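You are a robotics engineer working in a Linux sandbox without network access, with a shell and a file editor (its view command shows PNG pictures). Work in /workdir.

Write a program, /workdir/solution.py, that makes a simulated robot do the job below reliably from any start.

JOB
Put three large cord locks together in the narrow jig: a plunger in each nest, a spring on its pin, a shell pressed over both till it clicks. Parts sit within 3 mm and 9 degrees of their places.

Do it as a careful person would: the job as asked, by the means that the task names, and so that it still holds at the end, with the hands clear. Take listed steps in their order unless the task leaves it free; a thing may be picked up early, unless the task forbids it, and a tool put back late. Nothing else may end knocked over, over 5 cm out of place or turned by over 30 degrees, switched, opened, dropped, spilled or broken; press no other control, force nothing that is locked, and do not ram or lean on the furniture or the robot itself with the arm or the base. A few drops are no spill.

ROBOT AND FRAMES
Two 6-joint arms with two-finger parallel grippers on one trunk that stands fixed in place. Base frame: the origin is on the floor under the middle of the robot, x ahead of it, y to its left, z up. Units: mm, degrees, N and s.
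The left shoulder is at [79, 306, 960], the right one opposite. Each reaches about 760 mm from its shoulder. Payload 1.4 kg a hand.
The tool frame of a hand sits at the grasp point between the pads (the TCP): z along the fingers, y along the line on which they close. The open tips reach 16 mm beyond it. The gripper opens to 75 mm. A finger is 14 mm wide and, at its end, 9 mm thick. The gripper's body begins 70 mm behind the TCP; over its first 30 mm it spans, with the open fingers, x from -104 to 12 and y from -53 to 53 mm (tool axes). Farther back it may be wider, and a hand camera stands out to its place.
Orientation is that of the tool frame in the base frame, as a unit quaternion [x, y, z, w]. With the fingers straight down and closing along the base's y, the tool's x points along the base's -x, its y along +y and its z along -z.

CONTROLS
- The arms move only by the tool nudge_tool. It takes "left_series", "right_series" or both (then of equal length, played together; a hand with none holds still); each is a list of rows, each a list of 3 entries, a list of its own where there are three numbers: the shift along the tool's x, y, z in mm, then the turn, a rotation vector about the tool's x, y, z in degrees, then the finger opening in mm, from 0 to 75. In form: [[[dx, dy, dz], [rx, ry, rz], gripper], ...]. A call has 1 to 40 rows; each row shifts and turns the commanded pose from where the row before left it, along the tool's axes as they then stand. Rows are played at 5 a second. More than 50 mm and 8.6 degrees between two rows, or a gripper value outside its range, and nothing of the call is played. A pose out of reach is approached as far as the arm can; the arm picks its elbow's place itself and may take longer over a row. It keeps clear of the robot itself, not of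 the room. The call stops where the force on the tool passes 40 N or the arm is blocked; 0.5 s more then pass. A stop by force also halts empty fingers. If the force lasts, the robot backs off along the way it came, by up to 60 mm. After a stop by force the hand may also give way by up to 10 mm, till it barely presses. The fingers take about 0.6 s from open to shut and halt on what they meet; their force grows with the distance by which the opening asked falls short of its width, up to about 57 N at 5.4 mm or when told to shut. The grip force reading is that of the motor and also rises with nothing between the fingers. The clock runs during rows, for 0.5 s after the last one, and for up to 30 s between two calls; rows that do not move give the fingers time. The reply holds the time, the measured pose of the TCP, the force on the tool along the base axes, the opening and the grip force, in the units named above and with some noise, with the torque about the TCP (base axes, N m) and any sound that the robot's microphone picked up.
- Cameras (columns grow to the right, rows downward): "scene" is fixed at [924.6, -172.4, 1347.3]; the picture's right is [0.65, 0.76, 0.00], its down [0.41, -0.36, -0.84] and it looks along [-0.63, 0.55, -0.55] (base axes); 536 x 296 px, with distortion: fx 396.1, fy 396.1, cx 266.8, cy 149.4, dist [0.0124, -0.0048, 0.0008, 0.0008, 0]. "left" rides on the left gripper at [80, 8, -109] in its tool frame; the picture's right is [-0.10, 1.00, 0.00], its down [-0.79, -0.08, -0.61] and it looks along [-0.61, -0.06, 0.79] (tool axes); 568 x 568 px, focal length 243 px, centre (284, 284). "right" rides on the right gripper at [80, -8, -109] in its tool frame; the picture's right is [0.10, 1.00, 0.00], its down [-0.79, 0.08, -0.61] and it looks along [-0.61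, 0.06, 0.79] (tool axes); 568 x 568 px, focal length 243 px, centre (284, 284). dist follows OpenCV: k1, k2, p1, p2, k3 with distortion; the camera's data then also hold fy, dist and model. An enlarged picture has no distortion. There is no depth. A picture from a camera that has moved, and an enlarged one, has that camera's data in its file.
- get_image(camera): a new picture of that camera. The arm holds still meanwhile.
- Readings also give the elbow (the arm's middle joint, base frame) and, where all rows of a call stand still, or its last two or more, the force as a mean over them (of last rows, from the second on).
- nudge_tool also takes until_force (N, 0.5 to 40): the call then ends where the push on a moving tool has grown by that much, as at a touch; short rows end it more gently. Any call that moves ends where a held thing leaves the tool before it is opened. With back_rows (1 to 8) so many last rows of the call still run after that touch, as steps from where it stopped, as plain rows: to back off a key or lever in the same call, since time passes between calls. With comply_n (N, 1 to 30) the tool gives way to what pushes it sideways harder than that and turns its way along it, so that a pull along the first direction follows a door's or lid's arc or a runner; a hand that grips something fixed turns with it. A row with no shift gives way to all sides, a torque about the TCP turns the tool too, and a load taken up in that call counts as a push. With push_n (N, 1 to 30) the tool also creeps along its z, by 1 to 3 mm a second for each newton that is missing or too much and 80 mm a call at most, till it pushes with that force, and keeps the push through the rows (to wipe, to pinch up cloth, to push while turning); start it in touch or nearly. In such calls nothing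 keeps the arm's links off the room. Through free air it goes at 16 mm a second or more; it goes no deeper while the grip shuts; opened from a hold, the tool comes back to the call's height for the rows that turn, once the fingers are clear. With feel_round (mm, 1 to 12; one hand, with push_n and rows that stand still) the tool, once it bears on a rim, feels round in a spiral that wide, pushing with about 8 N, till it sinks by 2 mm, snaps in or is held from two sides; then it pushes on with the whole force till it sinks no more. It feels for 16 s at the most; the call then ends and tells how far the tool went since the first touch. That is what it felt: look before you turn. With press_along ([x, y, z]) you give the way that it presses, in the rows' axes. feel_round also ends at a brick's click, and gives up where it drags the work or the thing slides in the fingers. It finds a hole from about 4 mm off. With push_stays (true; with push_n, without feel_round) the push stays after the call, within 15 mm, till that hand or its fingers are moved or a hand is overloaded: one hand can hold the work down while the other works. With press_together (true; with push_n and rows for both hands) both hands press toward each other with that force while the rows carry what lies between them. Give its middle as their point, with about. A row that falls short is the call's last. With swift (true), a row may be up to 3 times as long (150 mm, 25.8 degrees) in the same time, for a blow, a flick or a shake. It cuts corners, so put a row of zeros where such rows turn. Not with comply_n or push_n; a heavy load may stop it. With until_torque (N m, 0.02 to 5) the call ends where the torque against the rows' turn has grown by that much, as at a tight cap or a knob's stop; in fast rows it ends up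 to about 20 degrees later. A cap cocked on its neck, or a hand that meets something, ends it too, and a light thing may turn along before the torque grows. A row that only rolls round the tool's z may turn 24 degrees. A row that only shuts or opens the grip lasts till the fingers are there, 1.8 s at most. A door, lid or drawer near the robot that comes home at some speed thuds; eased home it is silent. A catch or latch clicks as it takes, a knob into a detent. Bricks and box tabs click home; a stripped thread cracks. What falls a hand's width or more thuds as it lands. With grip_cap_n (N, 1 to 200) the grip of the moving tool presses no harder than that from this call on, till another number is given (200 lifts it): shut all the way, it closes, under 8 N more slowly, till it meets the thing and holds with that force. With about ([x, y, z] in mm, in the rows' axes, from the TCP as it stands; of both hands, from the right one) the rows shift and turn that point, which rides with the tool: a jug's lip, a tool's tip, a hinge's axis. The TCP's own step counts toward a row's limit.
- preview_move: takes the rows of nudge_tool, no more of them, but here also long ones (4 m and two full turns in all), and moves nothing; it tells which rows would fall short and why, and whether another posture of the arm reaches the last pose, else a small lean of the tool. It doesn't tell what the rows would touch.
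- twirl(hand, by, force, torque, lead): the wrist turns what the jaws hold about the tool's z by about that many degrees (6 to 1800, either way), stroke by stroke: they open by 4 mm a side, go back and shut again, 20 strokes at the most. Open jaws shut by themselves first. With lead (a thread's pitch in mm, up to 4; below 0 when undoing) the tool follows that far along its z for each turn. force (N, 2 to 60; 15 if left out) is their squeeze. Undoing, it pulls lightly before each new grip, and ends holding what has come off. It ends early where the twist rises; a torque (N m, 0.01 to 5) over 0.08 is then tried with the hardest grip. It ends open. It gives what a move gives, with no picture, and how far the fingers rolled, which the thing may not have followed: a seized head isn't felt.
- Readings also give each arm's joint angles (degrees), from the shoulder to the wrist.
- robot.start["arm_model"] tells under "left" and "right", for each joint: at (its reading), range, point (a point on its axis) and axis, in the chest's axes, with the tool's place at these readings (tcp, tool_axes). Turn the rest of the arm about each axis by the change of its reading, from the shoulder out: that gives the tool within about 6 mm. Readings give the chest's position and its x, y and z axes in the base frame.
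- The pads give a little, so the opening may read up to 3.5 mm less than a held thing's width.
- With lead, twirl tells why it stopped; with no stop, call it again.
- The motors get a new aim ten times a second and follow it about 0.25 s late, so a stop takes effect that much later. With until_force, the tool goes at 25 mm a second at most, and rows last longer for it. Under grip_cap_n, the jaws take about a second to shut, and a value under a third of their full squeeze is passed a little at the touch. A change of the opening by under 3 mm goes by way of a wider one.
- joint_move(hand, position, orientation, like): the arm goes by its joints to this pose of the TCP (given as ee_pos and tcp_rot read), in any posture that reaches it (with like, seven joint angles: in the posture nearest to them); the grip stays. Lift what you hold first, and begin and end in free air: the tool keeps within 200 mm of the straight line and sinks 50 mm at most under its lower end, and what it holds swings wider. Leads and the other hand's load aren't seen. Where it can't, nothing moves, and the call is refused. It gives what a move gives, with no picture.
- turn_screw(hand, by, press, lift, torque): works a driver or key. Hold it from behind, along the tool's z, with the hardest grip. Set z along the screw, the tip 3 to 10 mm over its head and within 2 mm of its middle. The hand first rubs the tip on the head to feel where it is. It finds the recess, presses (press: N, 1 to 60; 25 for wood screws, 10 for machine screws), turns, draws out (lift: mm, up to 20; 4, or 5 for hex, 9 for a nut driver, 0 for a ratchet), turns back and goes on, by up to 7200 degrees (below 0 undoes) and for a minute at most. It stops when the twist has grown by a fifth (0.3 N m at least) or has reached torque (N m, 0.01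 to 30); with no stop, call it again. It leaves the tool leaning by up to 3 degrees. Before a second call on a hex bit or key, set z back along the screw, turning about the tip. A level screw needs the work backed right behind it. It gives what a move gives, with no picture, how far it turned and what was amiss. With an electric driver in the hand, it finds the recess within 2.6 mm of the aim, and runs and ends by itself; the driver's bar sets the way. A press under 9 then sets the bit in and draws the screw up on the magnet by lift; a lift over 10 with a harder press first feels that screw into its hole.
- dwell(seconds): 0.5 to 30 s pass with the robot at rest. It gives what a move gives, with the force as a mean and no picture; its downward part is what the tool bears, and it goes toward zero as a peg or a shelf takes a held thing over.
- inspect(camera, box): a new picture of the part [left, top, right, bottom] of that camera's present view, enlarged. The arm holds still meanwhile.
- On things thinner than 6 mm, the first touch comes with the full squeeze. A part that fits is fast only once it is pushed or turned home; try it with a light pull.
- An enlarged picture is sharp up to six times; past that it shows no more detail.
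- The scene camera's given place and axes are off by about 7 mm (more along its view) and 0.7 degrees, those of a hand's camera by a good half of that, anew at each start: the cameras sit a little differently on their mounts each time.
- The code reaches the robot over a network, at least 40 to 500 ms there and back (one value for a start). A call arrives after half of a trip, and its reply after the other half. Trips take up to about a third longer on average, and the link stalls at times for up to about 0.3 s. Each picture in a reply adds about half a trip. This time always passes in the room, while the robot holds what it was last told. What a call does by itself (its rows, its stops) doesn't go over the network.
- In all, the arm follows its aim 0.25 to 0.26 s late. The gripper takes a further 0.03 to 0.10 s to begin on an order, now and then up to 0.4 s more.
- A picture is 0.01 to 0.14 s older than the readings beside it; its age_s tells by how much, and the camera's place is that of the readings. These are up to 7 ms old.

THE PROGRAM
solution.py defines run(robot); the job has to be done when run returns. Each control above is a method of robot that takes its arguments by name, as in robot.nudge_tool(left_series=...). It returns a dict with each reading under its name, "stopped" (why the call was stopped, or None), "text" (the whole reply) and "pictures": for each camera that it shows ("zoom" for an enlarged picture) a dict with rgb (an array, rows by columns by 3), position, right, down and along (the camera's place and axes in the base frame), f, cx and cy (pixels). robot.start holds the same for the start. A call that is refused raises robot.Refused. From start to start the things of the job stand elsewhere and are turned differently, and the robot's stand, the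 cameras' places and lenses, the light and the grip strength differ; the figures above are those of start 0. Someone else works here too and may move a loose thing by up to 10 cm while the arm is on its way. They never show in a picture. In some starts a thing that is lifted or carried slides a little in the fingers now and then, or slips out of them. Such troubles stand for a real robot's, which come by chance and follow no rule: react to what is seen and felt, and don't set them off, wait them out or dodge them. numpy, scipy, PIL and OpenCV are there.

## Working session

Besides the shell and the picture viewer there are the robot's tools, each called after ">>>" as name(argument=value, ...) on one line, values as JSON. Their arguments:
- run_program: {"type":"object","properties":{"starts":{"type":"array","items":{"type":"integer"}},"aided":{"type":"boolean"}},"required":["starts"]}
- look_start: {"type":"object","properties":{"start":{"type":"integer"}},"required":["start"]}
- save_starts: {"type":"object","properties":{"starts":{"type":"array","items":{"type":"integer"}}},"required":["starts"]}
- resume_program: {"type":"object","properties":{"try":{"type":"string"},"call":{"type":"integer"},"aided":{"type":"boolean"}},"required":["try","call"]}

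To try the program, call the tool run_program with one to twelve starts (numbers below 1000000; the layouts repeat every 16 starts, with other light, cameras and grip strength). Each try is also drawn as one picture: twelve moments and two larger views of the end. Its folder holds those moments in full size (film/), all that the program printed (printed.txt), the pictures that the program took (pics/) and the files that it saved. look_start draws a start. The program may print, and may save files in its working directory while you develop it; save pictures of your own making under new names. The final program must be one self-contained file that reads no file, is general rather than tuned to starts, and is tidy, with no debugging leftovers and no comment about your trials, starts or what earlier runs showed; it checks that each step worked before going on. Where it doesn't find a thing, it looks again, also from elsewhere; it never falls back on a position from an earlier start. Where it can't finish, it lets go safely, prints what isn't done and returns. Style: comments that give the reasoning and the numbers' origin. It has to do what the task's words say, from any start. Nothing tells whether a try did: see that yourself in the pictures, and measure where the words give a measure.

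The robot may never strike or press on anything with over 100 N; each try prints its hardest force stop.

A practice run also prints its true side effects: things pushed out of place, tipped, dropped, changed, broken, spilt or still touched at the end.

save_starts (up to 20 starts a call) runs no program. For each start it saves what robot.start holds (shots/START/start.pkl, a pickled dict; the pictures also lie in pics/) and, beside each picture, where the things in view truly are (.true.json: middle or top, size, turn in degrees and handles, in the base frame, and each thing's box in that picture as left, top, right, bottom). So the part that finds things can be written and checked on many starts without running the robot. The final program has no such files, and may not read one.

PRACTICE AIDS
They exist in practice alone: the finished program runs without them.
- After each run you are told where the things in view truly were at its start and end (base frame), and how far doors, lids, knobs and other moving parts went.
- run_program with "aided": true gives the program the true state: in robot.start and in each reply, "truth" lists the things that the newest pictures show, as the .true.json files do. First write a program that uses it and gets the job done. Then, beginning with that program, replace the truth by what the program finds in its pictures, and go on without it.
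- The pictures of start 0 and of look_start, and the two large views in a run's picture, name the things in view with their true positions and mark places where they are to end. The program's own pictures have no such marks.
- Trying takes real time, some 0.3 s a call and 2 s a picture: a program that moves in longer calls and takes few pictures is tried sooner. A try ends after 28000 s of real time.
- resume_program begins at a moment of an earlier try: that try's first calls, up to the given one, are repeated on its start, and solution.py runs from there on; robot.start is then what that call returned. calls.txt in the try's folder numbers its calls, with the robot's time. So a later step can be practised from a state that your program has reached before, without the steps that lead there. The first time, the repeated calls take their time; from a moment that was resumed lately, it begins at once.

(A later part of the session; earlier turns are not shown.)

>>> run_program(starts=[0], aided=true)

```text
start 0: the program crashed; ended at 1 s after 10 calls; force stops 0; side effects: none; picture: runs/002_start0/film.png
truly, at the start (base frame, mm): large lock plunger middle [222.0, 362.0, 752.0], turned -124.0 degrees; large lock plunger middle [480.0, 336.0, 761.0], turned -63.0 degrees; large lock plunger middle [681.0, 369.0, 752.0], turned 119.0 degrees; large lock shell middle [612.0, 408.0, 754.0], turned -77.0 degrees; large lock shell middle [380.0, 417.0, 754.0], turned 70.0 degrees; large lock shell middle [412.0, 207.0, 754.0], turned 105.0 degrees; lock parts board middle [462.0, 328.0, 756.0], turned 0.0 degrees; leaflet middle [455.0, 608.0, 873.0], turned -2.0 degrees; buckle socket half middle [113.0, 328.0, 746.0], turned 2.0 degrees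; buckle prong half middle [115.0, 234.0, 746.0], turned -8.0 degrees
truly, at the end (base frame, mm): large lock plunger middle [222.0, 362.0, 752.0], turned -124.0 degrees; large lock spring middle [513.0, 182.0, 748.0], turned -180.0 degrees; large lock plunger middle [480.0, 336.0, 761.0], turned -63.0 degrees; large lock spring middle [453.0, 229.0, 748.0], turned 167.0 degrees; large lock plunger middle [681.0, 369.0, 752.0], turned 119.0 degrees; large lock spring middle [431.0, 408.0, 748.0], turned 160.0 degrees; large lock shell middle [612.0, 408.0, 754.0], turned -77.0 degrees; large lock shell middle [380.0, 417.0, 754.0], turned 70.0 degrees; large lock shell middle [412.0, 207.0, 754.0], turned 105.0 degrees; lock parts board middle [462.0, 328.0, 756.0], turned 0.0 degrees; leaflet middle [455.0, 608.0, 873.0], turned -2.0 degrees; buckle socket half middle [113.0, 328.0, 746.0], turned 2.0 degrees; buckle prong half middle [115.0, 234.0, 746.0], turned -8.0 degrees
ion': [-0.0, 0.1, 959.9], 'chest axes': [[1.0, -0.0002, 0.0], [0.0002, 1.0, 0.0], [0.0, 0.0, 1.0]], 'truth': [{'name': 'large lock plunger', 'centre': [222.0, 362.0, 752.0], 'size': [31.0, 6.0, 24.0], 'yaw': -124.0, 'tilt': 0, 'foot_top_z': [740.0, 764.0]}, {'name': 'large lock plunger', 'centre': [480.0, 336.0, 761.0], 'size': [31.0, 6.0, 24.0], 'yaw': -63.0, 'tilt': 0, 'foot_top_z': [749.0, 773.0]}, {'name': 'large lock plunger', 'centre': [681.0, 369.0, 752.0], 'size': [31.0, 6.0, 24.0], 'yaw': 119.0, 'tilt': 0, 'foot_top_z': [740.0, 764.0]}, {'name': 'large lock shell', 'centre': [612.0, 408.0, 754.0], 'size': [42.0, 13.0, 28.0], 'yaw': -77.0, 'tilt': 7, 'foot_top_z': [738.0, 770.0]}, {'name': 'large lock shell', 'centre': [380.0, 417.0, 754.0], 'size': [42.0, 13.0, 28.0], 'yaw': 70.0,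 'tilt': 7, 'foot_top_z': [738.0, 770.0]}, {'name': 'large lock shell', 'centre': [412.0, 207.0, 754.0], 'size': [42.0, 13.0, 28.0], 'yaw': 105.0, 'tilt': 7, 'foot_top_z': [738.0, 770.0]}, {'name': 'lock parts board', 'centre': [462.0, 328.0, 756.0], 'size': [220.0, 128.0, 32.0], 'yaw': 0.0, 'tilt': 0, 'foot_top_z': [740.0, 771.0]}, {'name': 'leaflet', 'centre': [455.0, 608.0, 873.0], 'size': [420.0, 193.0, 265.0], 'yaw': -2.0, 'tilt': 0, 'foot_top_z': [740.0, 1005.0]}, {'name': 'buckle socket half', 'centre': [113.0, 328.0, 746.0], 'size': [47.0, 12.0, 51.0], 'yaw': 2.0, 'tilt': 90, 'foot_top_z': [740.0, 752.0]}, {'name': 'buckle prong half', 'centre': [115.0, 234.0, 746.0], 'size': [39.0, 12.0, 56.0], 'yaw': -8.0, 'tilt': 90, 'foot_top_z': [740.0, 752.0]}]}
['Refused', 'start']
1.64 times; it has an f, cx and cy of its own
zoom {'position': array([ 924.6, -172.4, 1347.3]), 'right': array([0.6546, 0.756 , 0.    ]), 'down': array([ 0.4128, -0.3574, -0.8377]), 'along': array([-0.6333,  0.5483, -0.5461]), 'f': 649.7, 'cx': 86.8, 'cy': 182.6, 'age_s': 0.074, 'rgb': (294, 536, 3)}
zoom {'position': array([ 245.7,  406.5, 1072.3]), 'right': array([0.1071, 0.9942, 0.0105]), 'down': array([ 0.7822, -0.0907,  0.6165]), 'along': array([ 0.6138, -0.0578, -0.7873]), 'f': 984.5, 'cx': 503.1, 'cy': 421.9, 'age_s': 0.019, 'rgb': (568, 568, 3)}
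Traceback (most recent call last):
  File "solution.py", line 12, in run
    print(r['time'])
          ~^^^^^^^^
KeyError: 'time'
```

```bash
cd /workdir; ls -R runs | head -60; cat runs/002_start0/calls.txt; python3 -c "
from PIL import Image
import glob
fs=sorted(glob.glob('runs/002_start0/pics/*zoom*.png'))
print(fs)
W=Image.new('RGB',(568*3,300*3+280))
for i,f in enumerate(fs[:9]):
    W.paste(Image.open(f),((i%3)*568,(i//3)*300))
W.save('pics/m.png')
"
```

```text
runs:
002_start0

runs/002_start0:
calls.txt
film
film.png
pics
printed.txt
solution.py

runs/002_start0/film:
00_0s.png
01_0s.png
02_0s.png
03_0s.png
04_0s.png
05_0s.png
06_1s.png
07_1s.png
08_1s.png
09_1s.png
10_1s.png
11_1s.png

runs/002_start0/pics:
000_left.json
000_left.png
000_right.json
000_right.png
000_scene.json
000_scene.png
001_zoom.json
001_zoom.png
002_zoom.json
002_zoom.png
003_zoom.json
003_zoom.png
004_zoom.json
004_zoom.png
005_zoom.json
005_zoom.png
006_zoom.json
006_zoom.png
007_zoom.json
007_zoom.png
008_zoom.json
008_zoom.png
009_zoom.json
009_zoom.png
010_zoom.json
010_zoom.png
1 0.1 s inspect
2 0.3 s inspect
3 0.4 s inspect
4 0.5 s inspect
5 0.7 s inspect
6 0.8 s inspect
7 0.9 s inspect
8 1.1 s inspect
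9 1.2 s inspect
10 1.3 s inspect
['runs/002_start0/pics/001_zoom.png', 'runs/002_start0/pics/002_zoom.png', 'runs/002_start0/pics/003_zoom.png', 'runs/002_start0/pics/004_zoom.png', 'runs/002_start0/pics/005_zoom.png', 'runs/002_start0/pics/006_zoom.png', 'runs/002_start0/pics/007_zoom.png', 'runs/002_start0/pics/008_zoom.png', 'runs/002_start0/pics/009_zoom.png', 'runs/002_start0/pics/010_zoom.png']
```

View /workdir/pics/m.png

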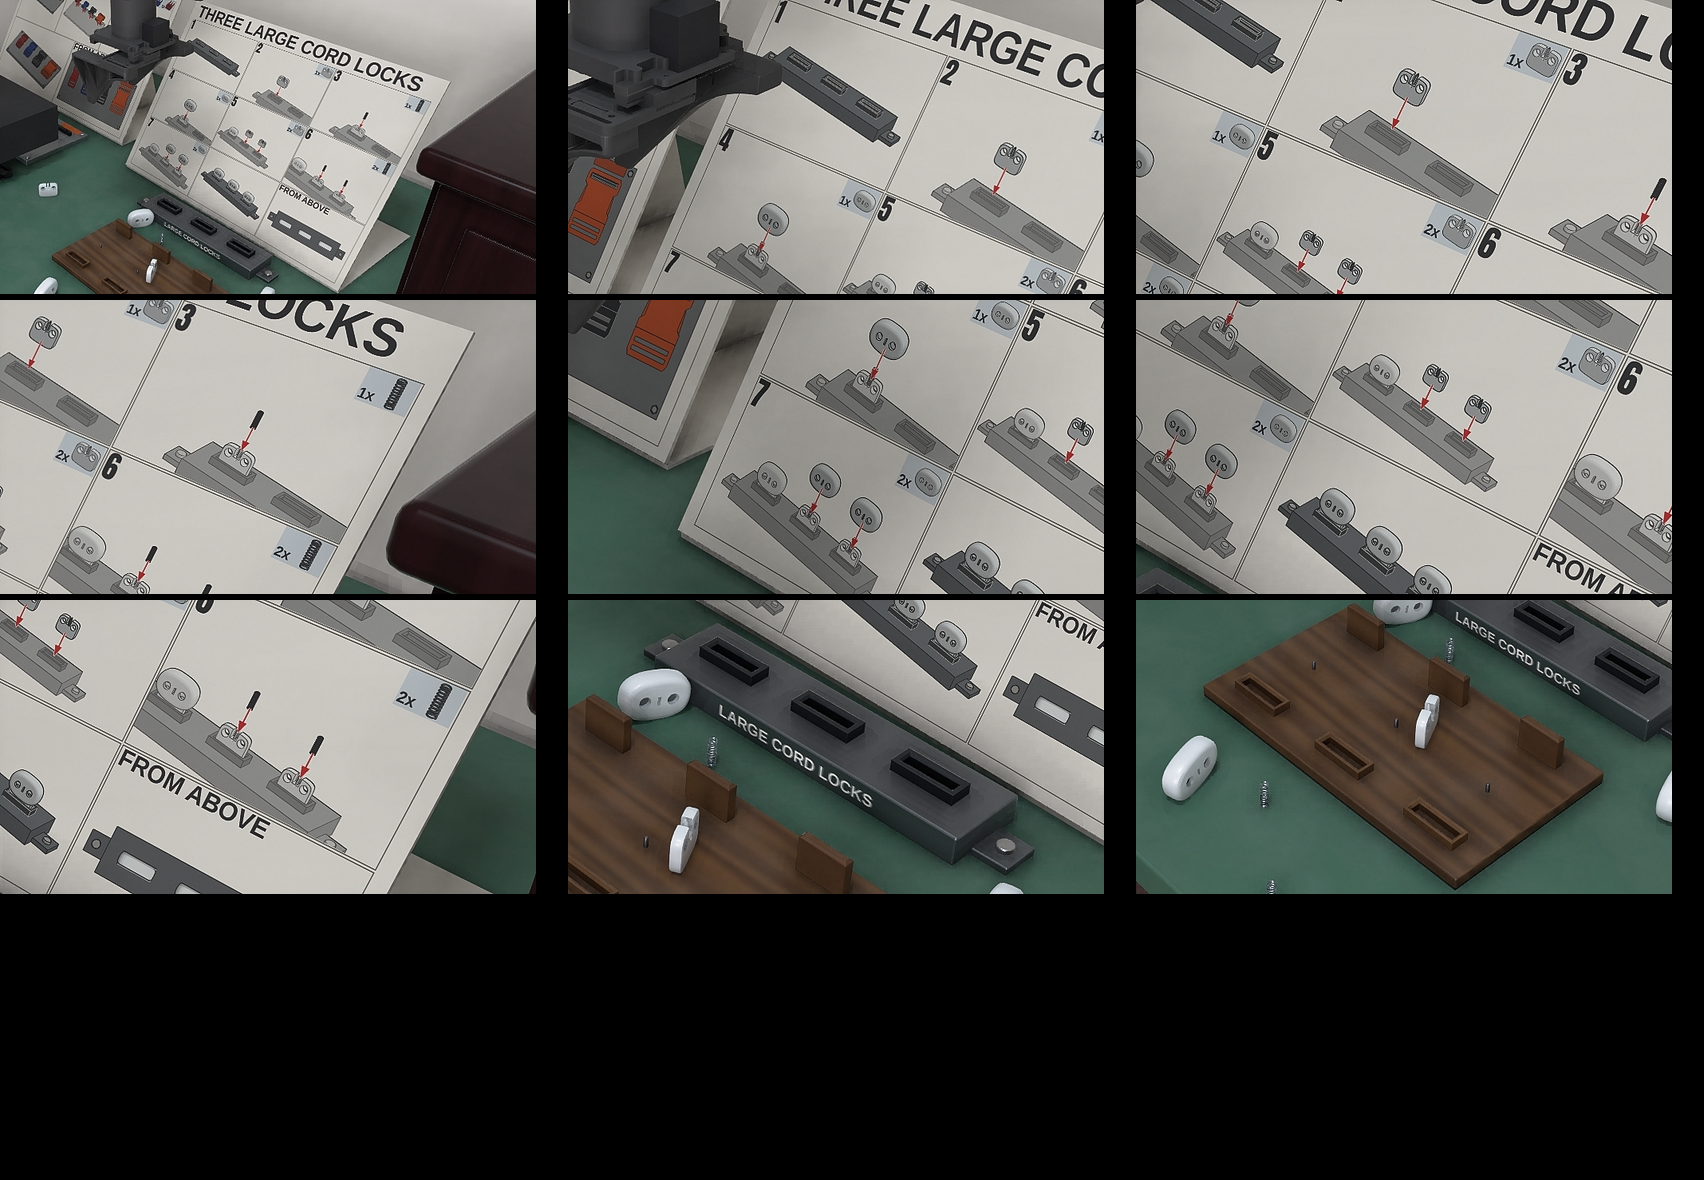

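View /workdir/runs/002_start0/film.png

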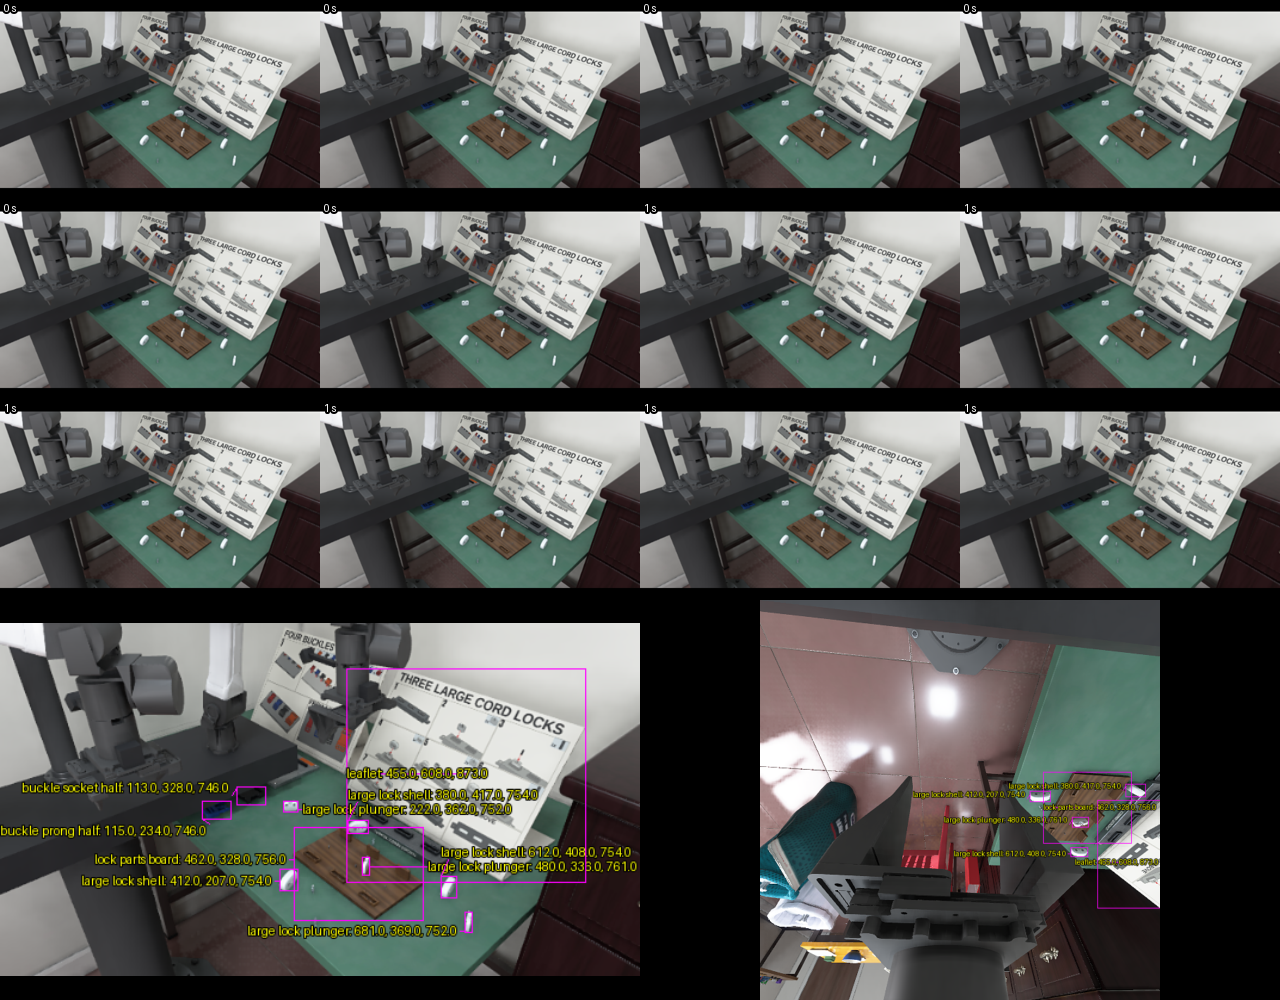

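View /workdir/runs/002_start0/pics/010_zoom.png

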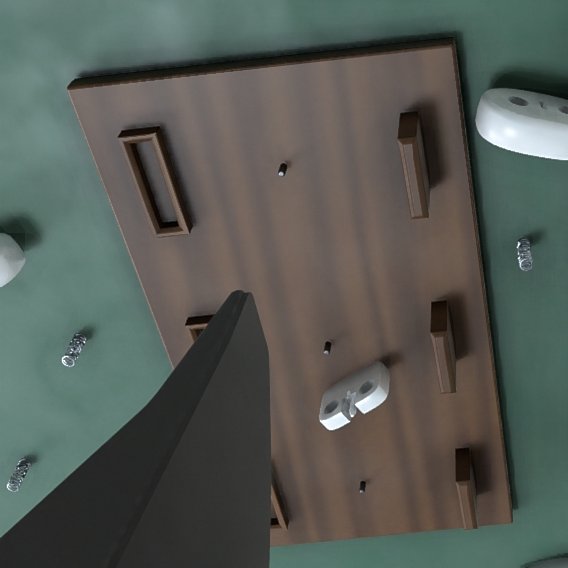

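```bash
cd /workdir; cat > solution.py <<'E'
import numpy as np, time
def run(robot):
    def show(tag,r):
        print(tag,r['time'],r['left_ee_pos'],r['left_tcp_rot'],r['left_joint angles'],r['left_ft_force'],r['left_width'],r['stopped'],list(r.get('pictures',{})),round(time.time()-t0,1))
    t0=time.time()
    show('s',robot.start)
    r=robot.nudge_tool(left_series=[[[0,0,0],[0,0,0],75]]); print(r['text']); print(list(r)); show('0',r)
    r=robot.nudge_tool(left_series=[[[0,0,0],[0,0,0],75]]); show('0',r)
    r=robot.nudge_tool(left_series=[[[-25,-20,25],[0,0,0],75]]*4); show('d',r)
    r=robot.nudge_tool(left_series=[[[0,0,0],[0,0,0],75]]); show('0',r)
    r=robot.dwell(seconds=2); show('dw',r)
    for ax in range(3):
      for sgn in (1,-1):
        for i in range(8):
            d=[0,0,0]; d[ax]=sgn*1.0
            r=robot.nudge_tool(left_series=[[d,[0,0,0],75]]); show(f'{ax}{sgn}',r)
    r=robot.preview_move(left_series=[[[-400,0,0],[0,0,0],75]]); print(r)
    r=robot.preview_move(left_series=[[[-10,0,0],[0,0,0],75]]); print(r)
    r=robot.get_image(camera='left'); print(r['text'],list(r))
    r=robot.inspect(camera='left',box=[237,237,331,331]); print(r['text'],list(r))
E
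```

```text
(no output)
```

>>> run_program(starts=[16])

```text
start 16: the program ran to its end; ended at 60 s after 57 calls; force stops 0; side effects: none; picture: runs/003_start16/film.png
truly, at the start (base frame, mm): large lock plunger middle [222.0, 362.0, 752.0], turned -124.0 degrees; large lock plunger middle [480.0, 336.0, 761.0], turned -63.0 degrees; large lock plunger middle [681.0, 370.0, 752.0], turned 119.0 degrees; large lock spring middle [431.0, 408.0, 748.0], turned 160.0 degrees; large lock shell middle [612.0, 408.0, 754.0], turned -77.0 degrees; large lock shell middle [380.0, 417.0, 754.0], turned 70.0 degrees; large lock shell middle [411.0, 207.0, 754.0], turned 105.0 degrees; leaflet middle [454.0, 608.0, 873.0], turned -2.0 degrees; buckle socket half middle [113.0, 328.0, 746.0], turned 2.0 degrees; buckle prong half middle [114.0, 234.0, 746.0], turned -8.0 degrees; lock parts board middle [462.0, 328.0, 756.0], turned 0.0 degrees; leaflet middle [-25.0, 659.0, 873.0], turned 0.0 degrees
truly, at the end (base frame, mm): large lock plunger middle [222.0, 362.0, 752.0], turned -124.0 degrees; large lock spring middle [513.0, 183.0, 748.0], turned -180.0 degrees; large lock plunger middle [480.0, 336.0, 761.0], turned -63.0 degrees; large lock spring middle [453.0, 229.0, 748.0], turned 167.0 degrees; large lock plunger middle [681.0, 370.0, 752.0], turned 119.0 degrees; large lock spring middle [431.0, 408.0, 748.0], turned 160.0 degrees; large lock shell middle [612.0, 408.0, 754.0], turned -77.0 degrees; large lock shell middle [380.0, 417.0, 754.0], turned 70.0 degrees; large lock shell middle [411.0, 207.0, 754.0], turned 105.0 degrees; lock parts board middle [462.0, 328.0, 756.0], turned 0.0 degrees; leaflet middle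 [454.0, 608.0, 873.0], turned -2.0 degrees; buckle socket half middle [113.0, 328.0, 746.0], turned 2.0 degrees; buckle prong half middle [114.0, 234.0, 746.0], turned -8.0 degrees
0.002] [-5.7, 21.4, 0.0, 98.3, 60.1, 90.2, -6.6] [-0.2, 0.9, 2.1] 75.1 None [] 38.2
21 45.5 [373.4, 337.2, 894.7] [0.007, 1.0, 0.002, 0.001] [-5.7, 21.4, 0.0, 98.6, 59.8, 90.2, -6.6] [0.0, 0.0, 2.8] 75.1 None [] 39.3
21 46.6 [373.6, 337.4, 894.3] [0.007, 1.0, 0.003, 0.002] [-5.8, 21.4, 0.0, 98.7, 59.7, 90.2, -6.6] [-0.2, 0.0, 2.2] 75.1 None [] 40.0
21 47.6 [372.9, 337.3, 892.9] [0.007, 1.0, 0.002, 0.001] [-5.7, 21.4, 0.0, 99.0, 59.4, 90.2, -6.6] [0.4, 0.4, 1.2] 75.1 None [] 40.7
21 48.6 [372.8, 337.5, 892.3] [0.007, 1.0, 0.003, 0.001] [-5.8, 21.4, 0.0, 99.1, 59.3, 90.2, -6.6] [0.6, 0.1, 2.2] 75.1 None [] 41.3
21 49.8 [372.9, 337.3, 891.2] [0.007, 1.0, 0.003, 0.001] [-5.8, 21.5, 0.0, 99.2, 59.1, 90.2, -6.6] [0.3, 1.6, 1.1] 75.1 None [] 42.0
2-1 50.8 [372.9, 337.5, 891.2] [0.007, 1.0, 0.003, 0.001] [-5.8, 21.5, 0.0, 99.3, 59.1, 90.2, -6.6] [-1.5, 0.0, 2.1] 75.1 None [] 43.1
2-1 51.9 [373.5, 337.4, 891.7] [0.008, 1.0, 0.003, 0.002] [-5.7, 21.5, 0.0, 99.1, 59.1, 90.2, -6.6] [-5.1, 0.1, 0.2] 75.1 None [] 43.8
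2-1 52.9 [374.3, 337.6, 892.4] [0.007, 1.0, 0.003, 0.004] [-5.8, 21.5, 0.0, 99.0, 59.1, 90.2, -6.6] [-4.0, -0.3, -0.4] 75.1 None [] 44.5
2-1 54.0 [374.9, 337.2, 892.9] [0.008, 1.0, 0.003, 0.004] [-5.7, 21.5, 0.0, 98.8, 59.2, 90.2, -6.6] [-4.2, 0.4, -1.5] 75.1 None [] 45.2
2-1 55.0 [374.7, 337.3, 893.2] [0.007, 1.0, 0.003, 0.004] [-5.7, 21.5, 0.0, 98.8, 59.3, 90.2, -6.6] [-3.6, 0.3, -1.9] 75.1 None [] 46.0
2-1 56.0 [374.3, 337.4, 893.9] [0.007, 1.0, 0.002, 0.003] [-5.8, 21.5, 0.0, 98.7, 59.5, 90.2, -6.6] [-1.8, -1.0, -2.3] 75.1 None [] 47.1
2-1 57.0 [374.7, 337.2, 894.9] [0.008, 1.0, 0.003, 0.004] [-5.7, 21.5, 0.0, 98.4, 59.7, 90.2, -6.6] [-1.4, -0.6, -2.6] 75.1 None [] 47.8
2-1 58.1 [374.4, 337.3, 895.6] [0.007, 1.0, 0.003, 0.003] [-5.8, 21.5, 0.0, 98.4, 59.9, 90.2, -6.6] [-1.6, -0.6, -2.1] 75.1 None [] 48.5
{'stopped': None, 'text': 'left hand would fall short: row 1 (row 1: joint 4 at its end (1 is at the shoulder); short by 259.0 mm and 0.0 degrees; no clear posture reaches the last pose from here)', 'left hand would fall short': 'row 1 (row 1: joint 4 at its end (1 is at the shoulder); short by 259.0 mm and 0.0 degrees; no clear posture reaches the last pose from here)', 'pictures': {}}
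{'stopped': None, 'text': 'every row is in reach', 'every row is in reach': '', 'pictures': {}}
taken ['stopped', 'text', 'taken', 'pictures']
6.04 times; it has an f, cx and cy of its own ['stopped', 'text', '6.04 times; it has an f, cx and cy of its own', 'pictures']
```

```bash
cd /workdir; cat runs/*start16/printed.txt | cut -c1-400
```

```text
s 0.0 [274.3, 417.4, 998.3] [0.004, 1.0, 0.004, 0.002] [-24.1, 2.1, 0.0, 98.3, 79.1, 90.4, -24.6] [-0.5, 0.2, -0.8] 75.1 None ['scene', 'right', 'left'] 0.0
time: 0.9
left_ee_pos: [274.3, 417.4, 998.3]
left_tcp_rot: [0.004, 1.0, 0.005, 0.002]
left_ft_force: [-0.5, 0.1, -0.4]
left_mean force: [-0.08, -0.02, -0.36]
left_ft_torque: [-0.03, 0.02, 0.04]
left_width: 75.1
left_grip_force: 0.1
left_joint angles: [-24.1, 2.1, 0.0, 98.3, 79.1, 90.4, -24.6]
left_elbow: [85.4, 315.0, 1223.3]
right_ee_pos: [272.4, 28.5, 963.2]
right_tcp_rot: [-0.005, 1.0, 0.001, 0.004]
right_ft_force: [-0.4, 0.0, -0.1]
right_mean force: [-0.54, -0.21, -0.3]
right_ft_torque: [0.02, 0.0, 0.0]
right_width: 75.0
right_grip_force: 0.0
right_joint angles: [52.2, 33.2, 0.0, 65.4, 81.1, 90.2, 51.6]
right_elbow: [164.1, -168.1, 1182.7]
left joints allow a turn about the tool's z of: [90.0, -150.0]
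chest position: [-0.1, 0.2, 960.0]
chest axes: [[1.0, 0.0, 0.0], [0.0, 1.0, 0.0], [0.0, 0.0, 1.0]]
['stopped', 'text', 'time', 'left_ee_pos', 'left_tcp_rot', 'left_ft_force', 'left_mean force', 'left_ft_torque', 'left_width', 'left_grip_force', 'left_joint angles', 'left_elbow', 'right_ee_pos', 'right_tcp_rot', 'right_ft_force', 'right_mean force', 'right_ft_torque', 'right_width', 'right_grip_force', 'right_joint angles', 'right_elbow', "left joints allow a turn about the tool's z of", 'chest 
0 0.9 [274.3, 417.4, 998.3] [0.004, 1.0, 0.005, 0.002] [-24.1, 2.1, 0.0, 98.3, 79.1, 90.4, -24.6] [-0.5, 0.1, -0.4] 75.1 None [] 0.7
0 2.0 [274.3, 417.4, 998.3] [0.004, 1.0, 0.005, 0.002] [-24.1, 2.1, 0.0, 98.3, 79.1, 90.4, -24.6] [-1.6, 0.5, -0.5] 75.1 None [] 1.5
d 3.8 [371.8, 336.2, 899.0] [0.01, 1.0, 0.002, -0.002] [-5.6, 21.1, 0.0, 98.1, 61.0, 90.2, -6.7] [-4.8, -0.9, -0.5] 75.1 None [] 2.9
0 4.8 [373.0, 336.5, 898.7] [0.009, 1.0, 0.002, -0.001] [-5.6, 21.3, 0.0, 97.9, 60.9, 90.2, -6.6] [-6.0, -0.9, -0.8] 75.1 None [] 3.6
dw 7.7 [373.2, 336.5, 898.7] [0.009, 1.0, 0.002, 0.0] [-5.6, 21.3, 0.0, 97.9, 60.9, 90.2, -6.6] [-4.3, -0.5, 0.4] 75.1 None [] 5.4
01 8.7 [372.8, 336.4, 898.4] [0.009, 1.0, 0.002, 0.0] [-5.6, 21.2, 0.0, 98.0, 60.8, 90.2, -6.6] [2.6, 0.3, 0.9] 75.1 None [] 6.7
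01 9.8 [371.5, 336.6, 897.9] [0.008, 1.0, 0.002, -0.002] [-5.7, 21.2, 0.0, 98.3, 60.7, 90.2, -6.6] [4.8, 0.0, 0.6] 75.1 None [] 7.5
01 10.8 [370.5, 336.5, 896.6] [0.008, 1.0, 0.001, -0.004] [-5.7, 21.1, 0.0, 98.7, 60.6, 90.2, -6.6] [5.3, -0.2, 0.5] 75.1 None [] 8.2
01 11.9 [369.6, 336.5, 897.3] [0.008, 1.0, 0.002, -0.003] [-5.7, 20.9, 0.0, 98.9, 60.5, 90.2, -6.6] [5.9, 0.1, -0.1] 75.1 None [] 9.2
01 12.9 [368.1, 336.9, 896.6] [0.007, 1.0, 0.002, -0.003] [-5.8, 20.6, 0.0, 99.4, 60.3, 90.2, -6.6] [6.4, 0.1, -0.2] 75.1 None [] 10.1
01 13.9 [367.1, 336.8, 897.2] [0.007, 1.0, 0.002, -0.002] [-5.8, 20.3, 0.0, 99.7, 60.2, 90.2, -6.6] [5.1, 0.1, 0.2] 75.1 None [] 11.4
01 15.1 [366.5, 336.6, 897.3] [0.007, 1.0, 0.002, -0.002] [-5.7, 20.1, 0.0, 99.9, 60.2, 90.2, -6.6] [6.8, 0.4, -0.3] 75.1 None [] 12.2
01 16.1 [364.9, 336.7, 896.4] [0.007, 1.0, 0.002, -0.003] [-5.8, 20.0, 0.0, 100.3, 60.0, 90.2, -6.6] [6.2, -0.5, -0.2] 75.1 None [] 12.9
0-1 17.1 [365.1, 336.5, 896.3] [0.007, 1.0, 0.002, -0.003] [-5.8, 20.0, 0.0, 100.3, 60.0, 90.2, -6.6] [0.9, -0.7, -1.4] 75.1 None [] 13.8
0-1 18.3 [365.7, 336.8, 896.5] [0.007, 1.0, 0.002, -0.002] [-5.8, 20.0, 0.0, 100.2, 60.0, 90.2, -6.6] [-2.7, -1.5, -1.7] 75.1 None [] 14.5
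0-1 19.3 [367.6, 336.3, 897.6] [0.008, 1.0, 0.002, 0.001] [-5.7, 20.0, 0.0, 99.8, 60.0, 90.2, -6.6] [-4.7, -0.7, -1.4] 75.1 None [] 15.7
0-1 20.4 [369.1, 337.0, 898.1] [0.007, 1.0, 0.002, 0.003] [-5.7, 20.2, 0.0, 99.5, 60.0, 90.2, -6.6] [-5.8, -0.8, -0.7] 75.1 None [] 16.5
0-1 21.4 [369.9, 336.2, 897.7] [0.008, 1.0, 0.002, 0.003] [-5.6, 20.4, 0.0, 99.3, 60.0, 90.2, -6.6] [-5.7, 0.4, -0.8] 75.1 None [] 17.4
0-1 22.5 [371.3, 336.9, 898.2] [0.007, 1.0, 0.003, 0.004] [-5.7, 20.5, 0.0, 99.0, 60.0, 90.2, -6.6] [-6.7, -0.7, -0.3] 75.1 None [] 18.1
0-1 23.5 [372.2, 336.9, 898.1] [0.008, 1.0, 0.003, 0.004] [-5.7, 20.7, 0.0, 98.8, 60.1, 90.2, -6.6] [-5.3, 0.0, 0.1] 75.1 None [] 19.1
0-1 24.6 [373.6, 336.7, 897.4] [0.008, 1.0, 0.003, 0.004] [-5.7, 21.0, 0.0, 98.4, 60.1, 90.2, -6.6] [-5.7, 0.4, -1.3] 75.1 None [] 20.6
11 25.6 [374.0, 337.4, 897.8] [0.007, 1.0, 0.003, 0.004] [-5.8, 21.0, 0.0, 98.4, 60.1, 90.2, -6.6] [-5.5, -1.0, -1.1] 75.1 None [] 21.7
11 26.6 [374.7, 337.8, 898.1] [0.006, 1.0, 0.003, 0.005] [-5.8, 21.1, 0.0, 98.2, 60.1, 90.2, -6.6] [-5.6, -0.8, -1.4] 75.1 None [] 22.7
11 27.7 [374.7, 338.6, 898.0] [0.005, 1.0, 0.003, 0.005] [-6.0, 21.1, 0.0, 98.2, 60.1, 90.2, -6.6] [-3.1, -0.6, 1.4] 75.1 None [] 23.6
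11 28.8 [374.5, 339.5, 897.9] [0.003, 1.0, 0.003, 0.005] [-6.2, 21.1, 0.0, 98.2, 60.1, 90.2, -6.6] [-4.6, -0.9, -0.5] 75.1 None [] 24.6
11 29.8 [374.5, 340.6, 897.8] [0.003, 1.0, 0.003, 0.005] [-6.3, 21.1, 0.0, 98.1, 60.1, 90.2, -6.6] [-4.3, -1.6, -0.7] 75.1 None [] 25.9
11 30.8 [374.6, 341.3, 898.0] [0.002, 1.0, 0.003, 0.005] [-6.5, 21.1, 0.0, 98.1, 60.1, 90.2, -6.6] [-4.7, -1.8, -0.9] 75.1 None [] 26.8
11 31.8 [375.1, 343.3, 898.4] [0.0, 1.0, 0.003, 0.005] [-6.7, 21.2, 0.0, 97.9, 60.2, 90.2, -6.8] [-5.9, -1.4, -1.2] 75.1 None [] 27.5
11 32.9 [375.1, 343.8, 897.9] [0.001, 1.0, 0.003, 0.005] [-6.8, 21.3, 0.0, 97.9, 60.2, 90.2, -6.9] [-4.1, -1.0, 0.4] 75.1 None [] 28.2
1-1 33.9 [375.2, 343.4, 898.0] [0.002, 1.0, 0.003, 0.005] [-6.7, 21.3, 0.0, 97.9, 60.2, 90.2, -6.9] [-4.7, -0.1, -0.7] 75.1 None [] 29.0
1-1 35.0 [375.4, 342.8, 898.0] [0.002, 1.0, 0.003, 0.005] [-6.7, 21.3, 0.0, 97.8, 60.2, 90.2, -6.9] [-5.2, -1.3, -0.5] 75.1 None [] 30.1
1-1 36.0 [375.7, 342.1, 898.2] [0.002, 1.0, 0.003, 0.005] [-6.5, 21.3, 0.0, 97.9, 60.2, 90.2, -6.9] [-2.0, 0.2, -0.2] 75.1 None [] 30.9
1-1 37.1 [375.6, 341.5, 898.0] [0.003, 1.0, 0.003, 0.005] [-6.4, 21.3, 0.0, 97.9, 60.2, 90.2, -6.9] [-0.7, 0.3, 0.8] 75.1 None [] 32.0
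1-1 38.1 [375.5, 340.4, 898.2] [0.005, 1.0, 0.003, 0.005] [-6.2, 21.3, 0.0, 97.9, 60.2, 90.2, -6.9] [2.9, 0.1, 1.3] 75.1 None [] 33.0
1-1 39.2 [375.5, 340.1, 898.1] [0.006, 1.0, 0.003, 0.005] [-6.2, 21.3, 0.0, 97.9, 60.2, 90.2, -6.9] [-0.9, 1.1, -0.1] 75.1 None [] 34.1
1-1 40.2 [375.6, 338.4, 898.1] [0.008, 1.0, 0.003, 0.005] [-5.9, 21.3, 0.0, 97.9, 60.2, 90.2, -6.7] [-1.1, 1.0, -0.4] 75.1 None [] 35.3
1-1 41.3 [374.8, 337.3, 897.4] [0.008, 1.0, 0.002, 0.003] [-5.7, 21.3, 0.0, 98.1, 60.1, 90.2, -6.6] [2.3, 0.4, 0.8] 75.1 None [] 36.0
21 42.3 [374.4, 337.4, 897.0] [0.007, 1.0, 0.003, 0.003] [-5.7, 21.3, 0.0, 98.2, 60.1, 90.2, -6.6] [1.5, 0.4, 1.7] 75.1 None [] 36.8
21 43.4 [374.3, 337.4, 896.9] [0.007, 1.0, 0.003, 0.003] [-5.7, 21.3, 0.0, 98.2, 60.1, 90.2, -6.6] [1.4, 0.7, 0.4] 75.1 None [] 37.5
21 44.5 [373.6, 337.2, 896.2] [0.008, 1.0, 0.003, 0.002] [-5.7, 21.4, 0.0, 98.3, 60.1, 90.2, -6.6] [-0.2, 0.9, 2.1] 75.1 None [] 38.2
21 45.5 [373.4, 337.2, 894.7] [0.007, 1.0, 0.002, 0.001] [-5.7, 21.4, 0.0, 98.6, 59.8, 90.2, -6.6] [0.0, 0.0, 2.8] 75.1 None [] 39.3
21 46.6 [373.6, 337.4, 894.3] [0.007, 1.0, 0.003, 0.002] [-5.8, 21.4, 0.0, 98.7, 59.7, 90.2, -6.6] [-0.2, 0.0, 2.2] 75.1 None [] 40.0
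21 47.6 [372.9, 337.3, 892.9] [0.007, 1.0, 0.002, 0.001] [-5.7, 21.4, 0.0, 99.0, 59.4, 90.2, -6.6] [0.4, 0.4, 1.2] 75.1 None [] 40.7
21 48.6 [372.8, 337.5, 892.3] [0.007, 1.0, 0.003, 0.001] [-5.8, 21.4, 0.0, 99.1, 59.3, 90.2, -6.6] [0.6, 0.1, 2.2] 75.1 None [] 41.3
21 49.8 [372.9, 337.3, 891.2] [0.007, 1.0, 0.003, 0.001] [-5.8, 21.5, 0.0, 99.2, 59.1, 90.2, -6.6] [0.3, 1.6, 1.1] 75.1 None [] 42.0
2-1 50.8 [372.9, 337.5, 891.2] [0.007, 1.0, 0.003, 0.001] [-5.8, 21.5, 0.0, 99.3, 59.1, 90.2, -6.6] [-1.5, 0.0, 2.1] 75.1 None [] 43.1
2-1 51.9 [373.5, 337.4, 891.7] [0.008, 1.0, 0.003, 0.002] [-5.7, 21.5, 0.0, 99.1, 59.1, 90.2, -6.6] [-5.1, 0.1, 0.2] 75.1 None [] 43.8
2-1 52.9 [374.3, 337.6, 892.4] [0.007, 1.0, 0.003, 0.004] [-5.8, 21.5, 0.0, 99.0, 59.1, 90.2, -6.6] [-4.0, -0.3, -0.4] 75.1 None [] 44.5
2-1 54.0 [374.9, 337.2, 892.9] [0.008, 1.0, 0.003, 0.004] [-5.7, 21.5, 0.0, 98.8, 59.2, 90.2, -6.6] [-4.2, 0.4, -1.5] 75.1 None [] 45.2
2-1 55.0 [374.7, 337.3, 893.2] [0.007, 1.0, 0.003, 0.004] [-5.7, 21.5, 0.0, 98.8, 59.3, 90.2, -6.6] [-3.6, 0.3, -1.9] 75.1 None [] 46.0
2-1 56.0 [374.3, 337.4, 893.9] [0.007, 1.0, 0.002, 0.003] [-5.8, 21.5, 0.0, 98.7, 59.5, 90.2, -6.6] [-1.8, -1.0, -2.3] 75.1 None [] 47.1
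2-1 57.0 [374.7, 337.2, 894.9] [0.008, 1.0, 0.003, 0.004] [-5.7, 21.5, 0.0, 98.4, 59.7, 90.2, -6.6] [-1.4, -0.6, -2.6] 75.1 None [] 47.8
2-1 58.1 [374.4, 337.3, 895.6] [0.007, 1.0, 0.003, 0.003] [-5.8, 21.5, 0.0, 98.4, 59.9, 90.2, -6.6] [-1.6, -0.6, -2.1] 75.1 None [] 48.5
{'stopped': None, 'text': 'left hand would fall short: row 1 (row 1: joint 4 at its end (1 is at the shoulder); short by 259.0 mm and 0.0 degrees; no clear posture reaches the last pose from here)', 'left hand would fall short': 'row 1 (row 1: joint 4 at its end (1 is at the shoulder); short by 259.0 mm and 0.0 degrees; no clear posture reaches the last pose from here)', 'pictures': {}}
{'stopped': None, 'text': 'every row is in reach', 'every row is in reach': '', 'pictures': {}}
taken ['stopped', 'text', 'taken', 'pictures']
6.04 times; it has an f, cx and cy of its own ['stopped', 'text', '6.04 times; it has an f, cx and cy of its own', 'pictures']
```

```bash
mkdir -p /workdir/dev; cd /workdir/dev; cat > lib0.py <<'E'
import numpy as np, time, pickle
from scipy.spatial.transform import Rotation as Rot
def unit(v): v=np.asarray(v,float); return v/np.linalg.norm(v)
def pose(R,p):
    T=np.eye(4); T[:3,:3]=R; T[:3,3]=p; return T
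def inv(T): return pose(T[:3,:3].T,-T[:3,:3].T@T[:3,3])
def rotv(v): return Rot.from_rotvec(v).as_matrix()
def logr(R): return Rot.from_matrix(R).as_rotvec()
def read_pose(r,h): return pose(Rot.from_quat(r[h+'_tcp_rot']).as_matrix(),r[h+'_ee_pos'])
def down(yaw,tilt=0,side=0):
    # camera side (tool x) points along yaw; tilt>0: fingers lean toward tool x
    c,s=np.cos(np.radians(yaw)),np.sin(np.radians(yaw))
    x=np.array([c,s,0]); z=np.array([0,0,-1.]); y=np.cross(z,x)
    return np.c_[x,y,z]@rotv([0,np.radians(tilt),0])@rotv([np.radians(side),0,0])
class Bot:
    def __init__(s,robot):
        s.r=robot; s.last=robot.start; s.log=[]; s.w={'left':75,'right':75}; s.n=0
    def call(s,name,**k):
        r=getattr(s.r,name)(**k); s.n+=1
        if 'time' in r: s.last=r
        s.log.append((s.n,name,k,{a:(b if a!='pictures' else {c:{x:y for x,y in p.items() if x!='rgb'} for c,p in b.items()}) for a,b in r.items()}))
        return r
    def T(s,h): return read_pose(s.last,h)
    def go(s,h,T,w=None,step=30,astep=6,hold=1,**k):
        if w is not None: s.w[h]=w
        A=s.T(h); dp=T[:3,3]-A[:3,3]; dr=logr(A[:3,:3].T@T[:3,:3])
        n=int(max(1,np.ceil(np.linalg.norm(dp)/step),np.ceil(np.degrees(np.linalg.norm(dr))/astep)))
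        rows=[]
        for i in range(n):
            R=A[:3,:3]@rotv(dr*i/n)
            rows.append([(R.T@dp/n).tolist(),np.degrees(dr/n).tolist(),s.w[h]])
        rows+=[[[0,0,0],[0,0,0],s.w[h]]]*hold
        for i in range(0,len(rows),40):
            r=s.call('nudge_tool',**{h+'_series':rows[i:i+40]},**k)
            if r['stopped']: print('STOP',r['stopped']); break
        return r
    def zoom(s,cam,P,half=None,mag=6):
        p=s.campose(cam); d=np.asarray(P,float)-p['position']; z=d@p['along']
        u=p['cx']+p['f']*(d@p['right'])/z; v=p['cy']+p['f']*(d@p['down'])/z
        W,H=(536,296) if cam=='scene' else (568,568)
        a,b=W/mag/2,H/mag/2
        u=np.clip(u,a,W-a); v=np.clip(v,b,H-b)
        return s.call('inspect',camera=cam,box=[int(u-a),int(v-b),int(u+a),int(v+b)])
    def campose(s,cam):
        p=dict(s.r.start['pictures'][cam])
        if cam!='scene':
            D=s.T(cam)@inv(read_pose(s.r.start,cam))
            p['position']=D[:3,:3]@p['position']+D[:3,3]
            for k in('right','down','along'): p[k]=D[:3,:3]@p[k]
        return p
    def save(s): pickle.dump((dict(s.r.start,pictures={c:{x:y for x,y in p.items() if x!='rgb'} for c,p in s.r.start['pictures'].items()}),s.log),open('log.pkl','wb'))
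E
cat > e1.py <<'E'
def run(robot):
    b=Bot(robot); h='left'
    def look(P,yaw,tilt,back=(0,0,40),mags=(6,3),side=0):
        R=down(yaw,tilt,side); T=pose(R,np.array(P)-R@np.array(back))
        b.go(h,pose(b.T(h)[:3,:3],np.r_[b.T(h)[:2,3],880])); b.go(h,pose(R,np.r_[T[:2,3],880])); b.go(h,T); b.go(h,T)
        print(b.n,b.last[h+'_ee_pos'],T[:3,3].round(1),b.last[h+'_joint angles'])
        b.call('get_image',camera=h)
        for m in mags: b.zoom(h,P,mag=m)
    for w in (75,40,13,6,0):
        b.go(h,b.T(h),w=w,hold=4); b.call('get_image',camera=h); b.zoom(h,b.T(h)[:3,3],mag=4)
    b.w[h]=75
    P=[480,336,761]
    look(P,207,0,back=(-25,0,35)); look(P,207,-30,back=(-30,0,35)); look(P,117,0,back=(-25,0,35)); look(P,207,30,back=(0,0,45))
    P=[412,207,754]
    look(P,195,0,back=(-25,0,35)); look(P,195,-30,back=(-30,0,35)); look(P,105,0,back=(-25,0,35));look(P,195,30,back=(0,0,45))
    look([453,229,748],150,0,back=(-25,0,35))
    P=[462,460,765]
    look(P,180,0,back=(-10,0,45),mags=(6,3,1.7)); look(P,180,30,back=(0,0,55),mags=(6,3,1.7)); look(P,240,-10,back=(-10,0,60),mags=(6,3,1.7))
    b.save()
E
cat lib0.py e1.py > ../solution.py
```

```text
(no output)
```

>>> run_program(starts=[0])

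```text
start 0: the program ran to its end; ended at 89 s after 102 calls; force stops 0; side effects: none; picture: runs/004_start0/film.png
truly, at the start (base frame, mm): large lock plunger middle [222.0, 362.0, 752.0], turned -124.0 degrees; large lock plunger middle [480.0, 336.0, 761.0], turned -63.0 degrees; large lock plunger middle [681.0, 369.0, 752.0], turned 119.0 degrees; large lock shell middle [612.0, 408.0, 754.0], turned -77.0 degrees; large lock shell middle [380.0, 417.0, 754.0], turned 70.0 degrees; large lock shell middle [412.0, 207.0, 754.0], turned 105.0 degrees; lock parts board middle [462.0, 328.0, 756.0], turned 0.0 degrees; leaflet middle [455.0, 608.0, 873.0], turned -2.0 degrees; buckle socket half middle [113.0, 328.0, 746.0], turned 2.0 degrees; buckle prong half middle [115.0, 234.0, 746.0], turned -8.0 degrees
truly, at the end (base frame, mm): large lock plunger middle [222.0, 362.0, 752.0], turned -124.0 degrees; large lock plunger middle [480.0, 336.0, 761.0], turned -63.0 degrees; large lock plunger middle [681.0, 369.0, 752.0], turned 119.0 degrees; large lock spring middle [431.0, 408.0, 748.0], turned 160.0 degrees; large lock shell middle [612.0, 408.0, 754.0], turned -77.0 degrees; large lock shell middle [380.0, 417.0, 754.0], turned 70.0 degrees; large lock shell middle [411.0, 207.0, 754.0], turned 105.0 degrees; lock parts board middle [462.0, 328.0, 756.0], turned 0.0 degrees; leaflet middle [455.0, 608.0, 873.0], turned -2.0 degrees; buckle prong half middle [115.0, 234.0, 746.0], turned -8.0 degrees; buckle socket half middle [113.0, 328.0, 746.0], turned 2.0 degrees
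19 [457.8, 324.8, 794.7] [457.7 324.7 796. ] [-5.8, 46.5, 0.0, 82.3, 51.4, 90.1, 21.4]
26 [443.0, 317.0, 776.7] [441.3 316.3 776.3] [0.7, 26.7, 0.0, 125.4, 0.1, 103.6, 24.2]
33 [469.0, 358.9, 796.6] [468.7 358.3 796. ] [-2.7, 44.2, 0.0, 86.1, 49.8, 89.9, -65.6]
40 [477.1, 352.5, 873.2] [500.  346.2 800. ] [-3.1, 58.4, 0.0, 44.4, 87.5, 91.4, -36.4]
47 [388.5, 201.0, 787.2] [387.9 200.5 789. ] [13.3, 36.1, 0.0, 103.0, 41.0, 90.1, 28.7]
54 [372.2, 193.6, 769.1] [370.  195.7 769.3] [23.7, 20.8, 0.0, 137.2, -2.8, 108.2, 34.8]
61 [406.7, 231.7, 789.1] [405.5 231.1 789. ] [17.4, 34.6, 0.0, 105.2, 40.1, 90.3, -57.9]
68 [418.6, 220.0, 856.0] [433.7 212.8 793. ] [11.6, 56.8, 0.0, 55.6, 87.5, 86.3, -5.5]
75 [433.8, 242.1, 784.0] [431.3 241.5 783. ] [11.0, 43.1, 0.0, 91.2, 45.2, 90.0, -19.1]
82 [451.8, 459.2, 808.2] [452. 460. 810.] [-20.1, 51.0, 0.0, 70.8, 58.5, 90.1, -20.0]
90 [461.2, 457.9, 878.0] [489.5 460.  812.6] [-18.9, 59.9, 0.0, 39.5, 87.4, 91.6, -19.7]
98 [453.4, 443.6, 821.4] [451.9 442.4 822.4] [-21.3, 39.1, 0.0, 87.6, 45.2, 96.4, 38.4]
```

```bash
cd /workdir; cat > dev/mont.py <<'E'
import sys,glob
from PIL import Image,ImageDraw
def mont(fs,out,cols=3,size=None):
    ims=[Image.open(f).convert('RGB') for f in fs]
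    if size: ims=[i.resize((size,int(size*i.height/i.width)),Image.LANCZOS) for i in ims]
    w=max(i.width for i in ims); h=max(i.height for i in ims)
    W=Image.new('RGB',(w*min(cols,len(ims)),h*((len(ims)+cols-1)//cols)))
    for k,(i,f) in enumerate(zip(ims,fs)):
        ImageDraw.Draw(i).text((3,3),f.split('/')[-1],fill=(255,255,0)); W.paste(i,((k%cols)*w,(k//cols)*h))
    W.save(out)
if __name__=='__main__':
    run=sys.argv[1]; cols=int(sys.argv[2]); size=int(sys.argv[3])
    fs=[sorted(glob.glob(f'/workdir/runs/{run}*/pics/{int(n):03d}_*.png'))[0] for n in sys.argv[4:]]
    mont(fs,'/workdir/pics/m.png',cols,size or None)
E
ls runs/004_start0/pics/*.png | xargs -n1 basename | tr '\n' ' '; python3 dev/mont.py 004 3 0 1 2 5 6 9 10
```

```text
000_left.png 000_right.png 000_scene.png 002_left.png 003_zoom.png 005_left.png 006_zoom.png 009_left.png 010_zoom.png 012_left.png 013_zoom.png 015_left.png 016_zoom.png 022_left.png 023_zoom.png 024_zoom.png 030_left.png 031_zoom.png 032_zoom.png 039_left.png 040_zoom.png 041_zoom.png 047_left.png 048_zoom.png 049_zoom.png 055_left.png 056_zoom.png 057_zoom.png 063_left.png 064_zoom.png 065_zoom.png 071_left.png 072_zoom.png 073_zoom.png 079_left.png 080_zoom.png 081_zoom.png 087_left.png 088_zoom.png 089_zoom.png 095_left.png 096_zoom.png 097_zoom.png 098_zoom.png 104_left.png 105_zoom.png 106_zoom.png 107_zoom.png 113_left.png 114_zoom.png 115_zoom.png 116_zoom.png Traceback (most recent call last):
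  File "/workdir/dev/mont.py", line 13, in <module>
    fs=[sorted(glob.glob(f'/workdir/runs/{run}*/pics/{int(n):03d}_*.png'))[0] for n in sys.argv[4:]]
        ~~~~~~~~~~~~~~~~~~~~~~~~~~~~~~~~~~~~~~~~~~~~~~~~~~~~~~~~~~~~~~~~~~^^^
IndexError: list index out of range
```

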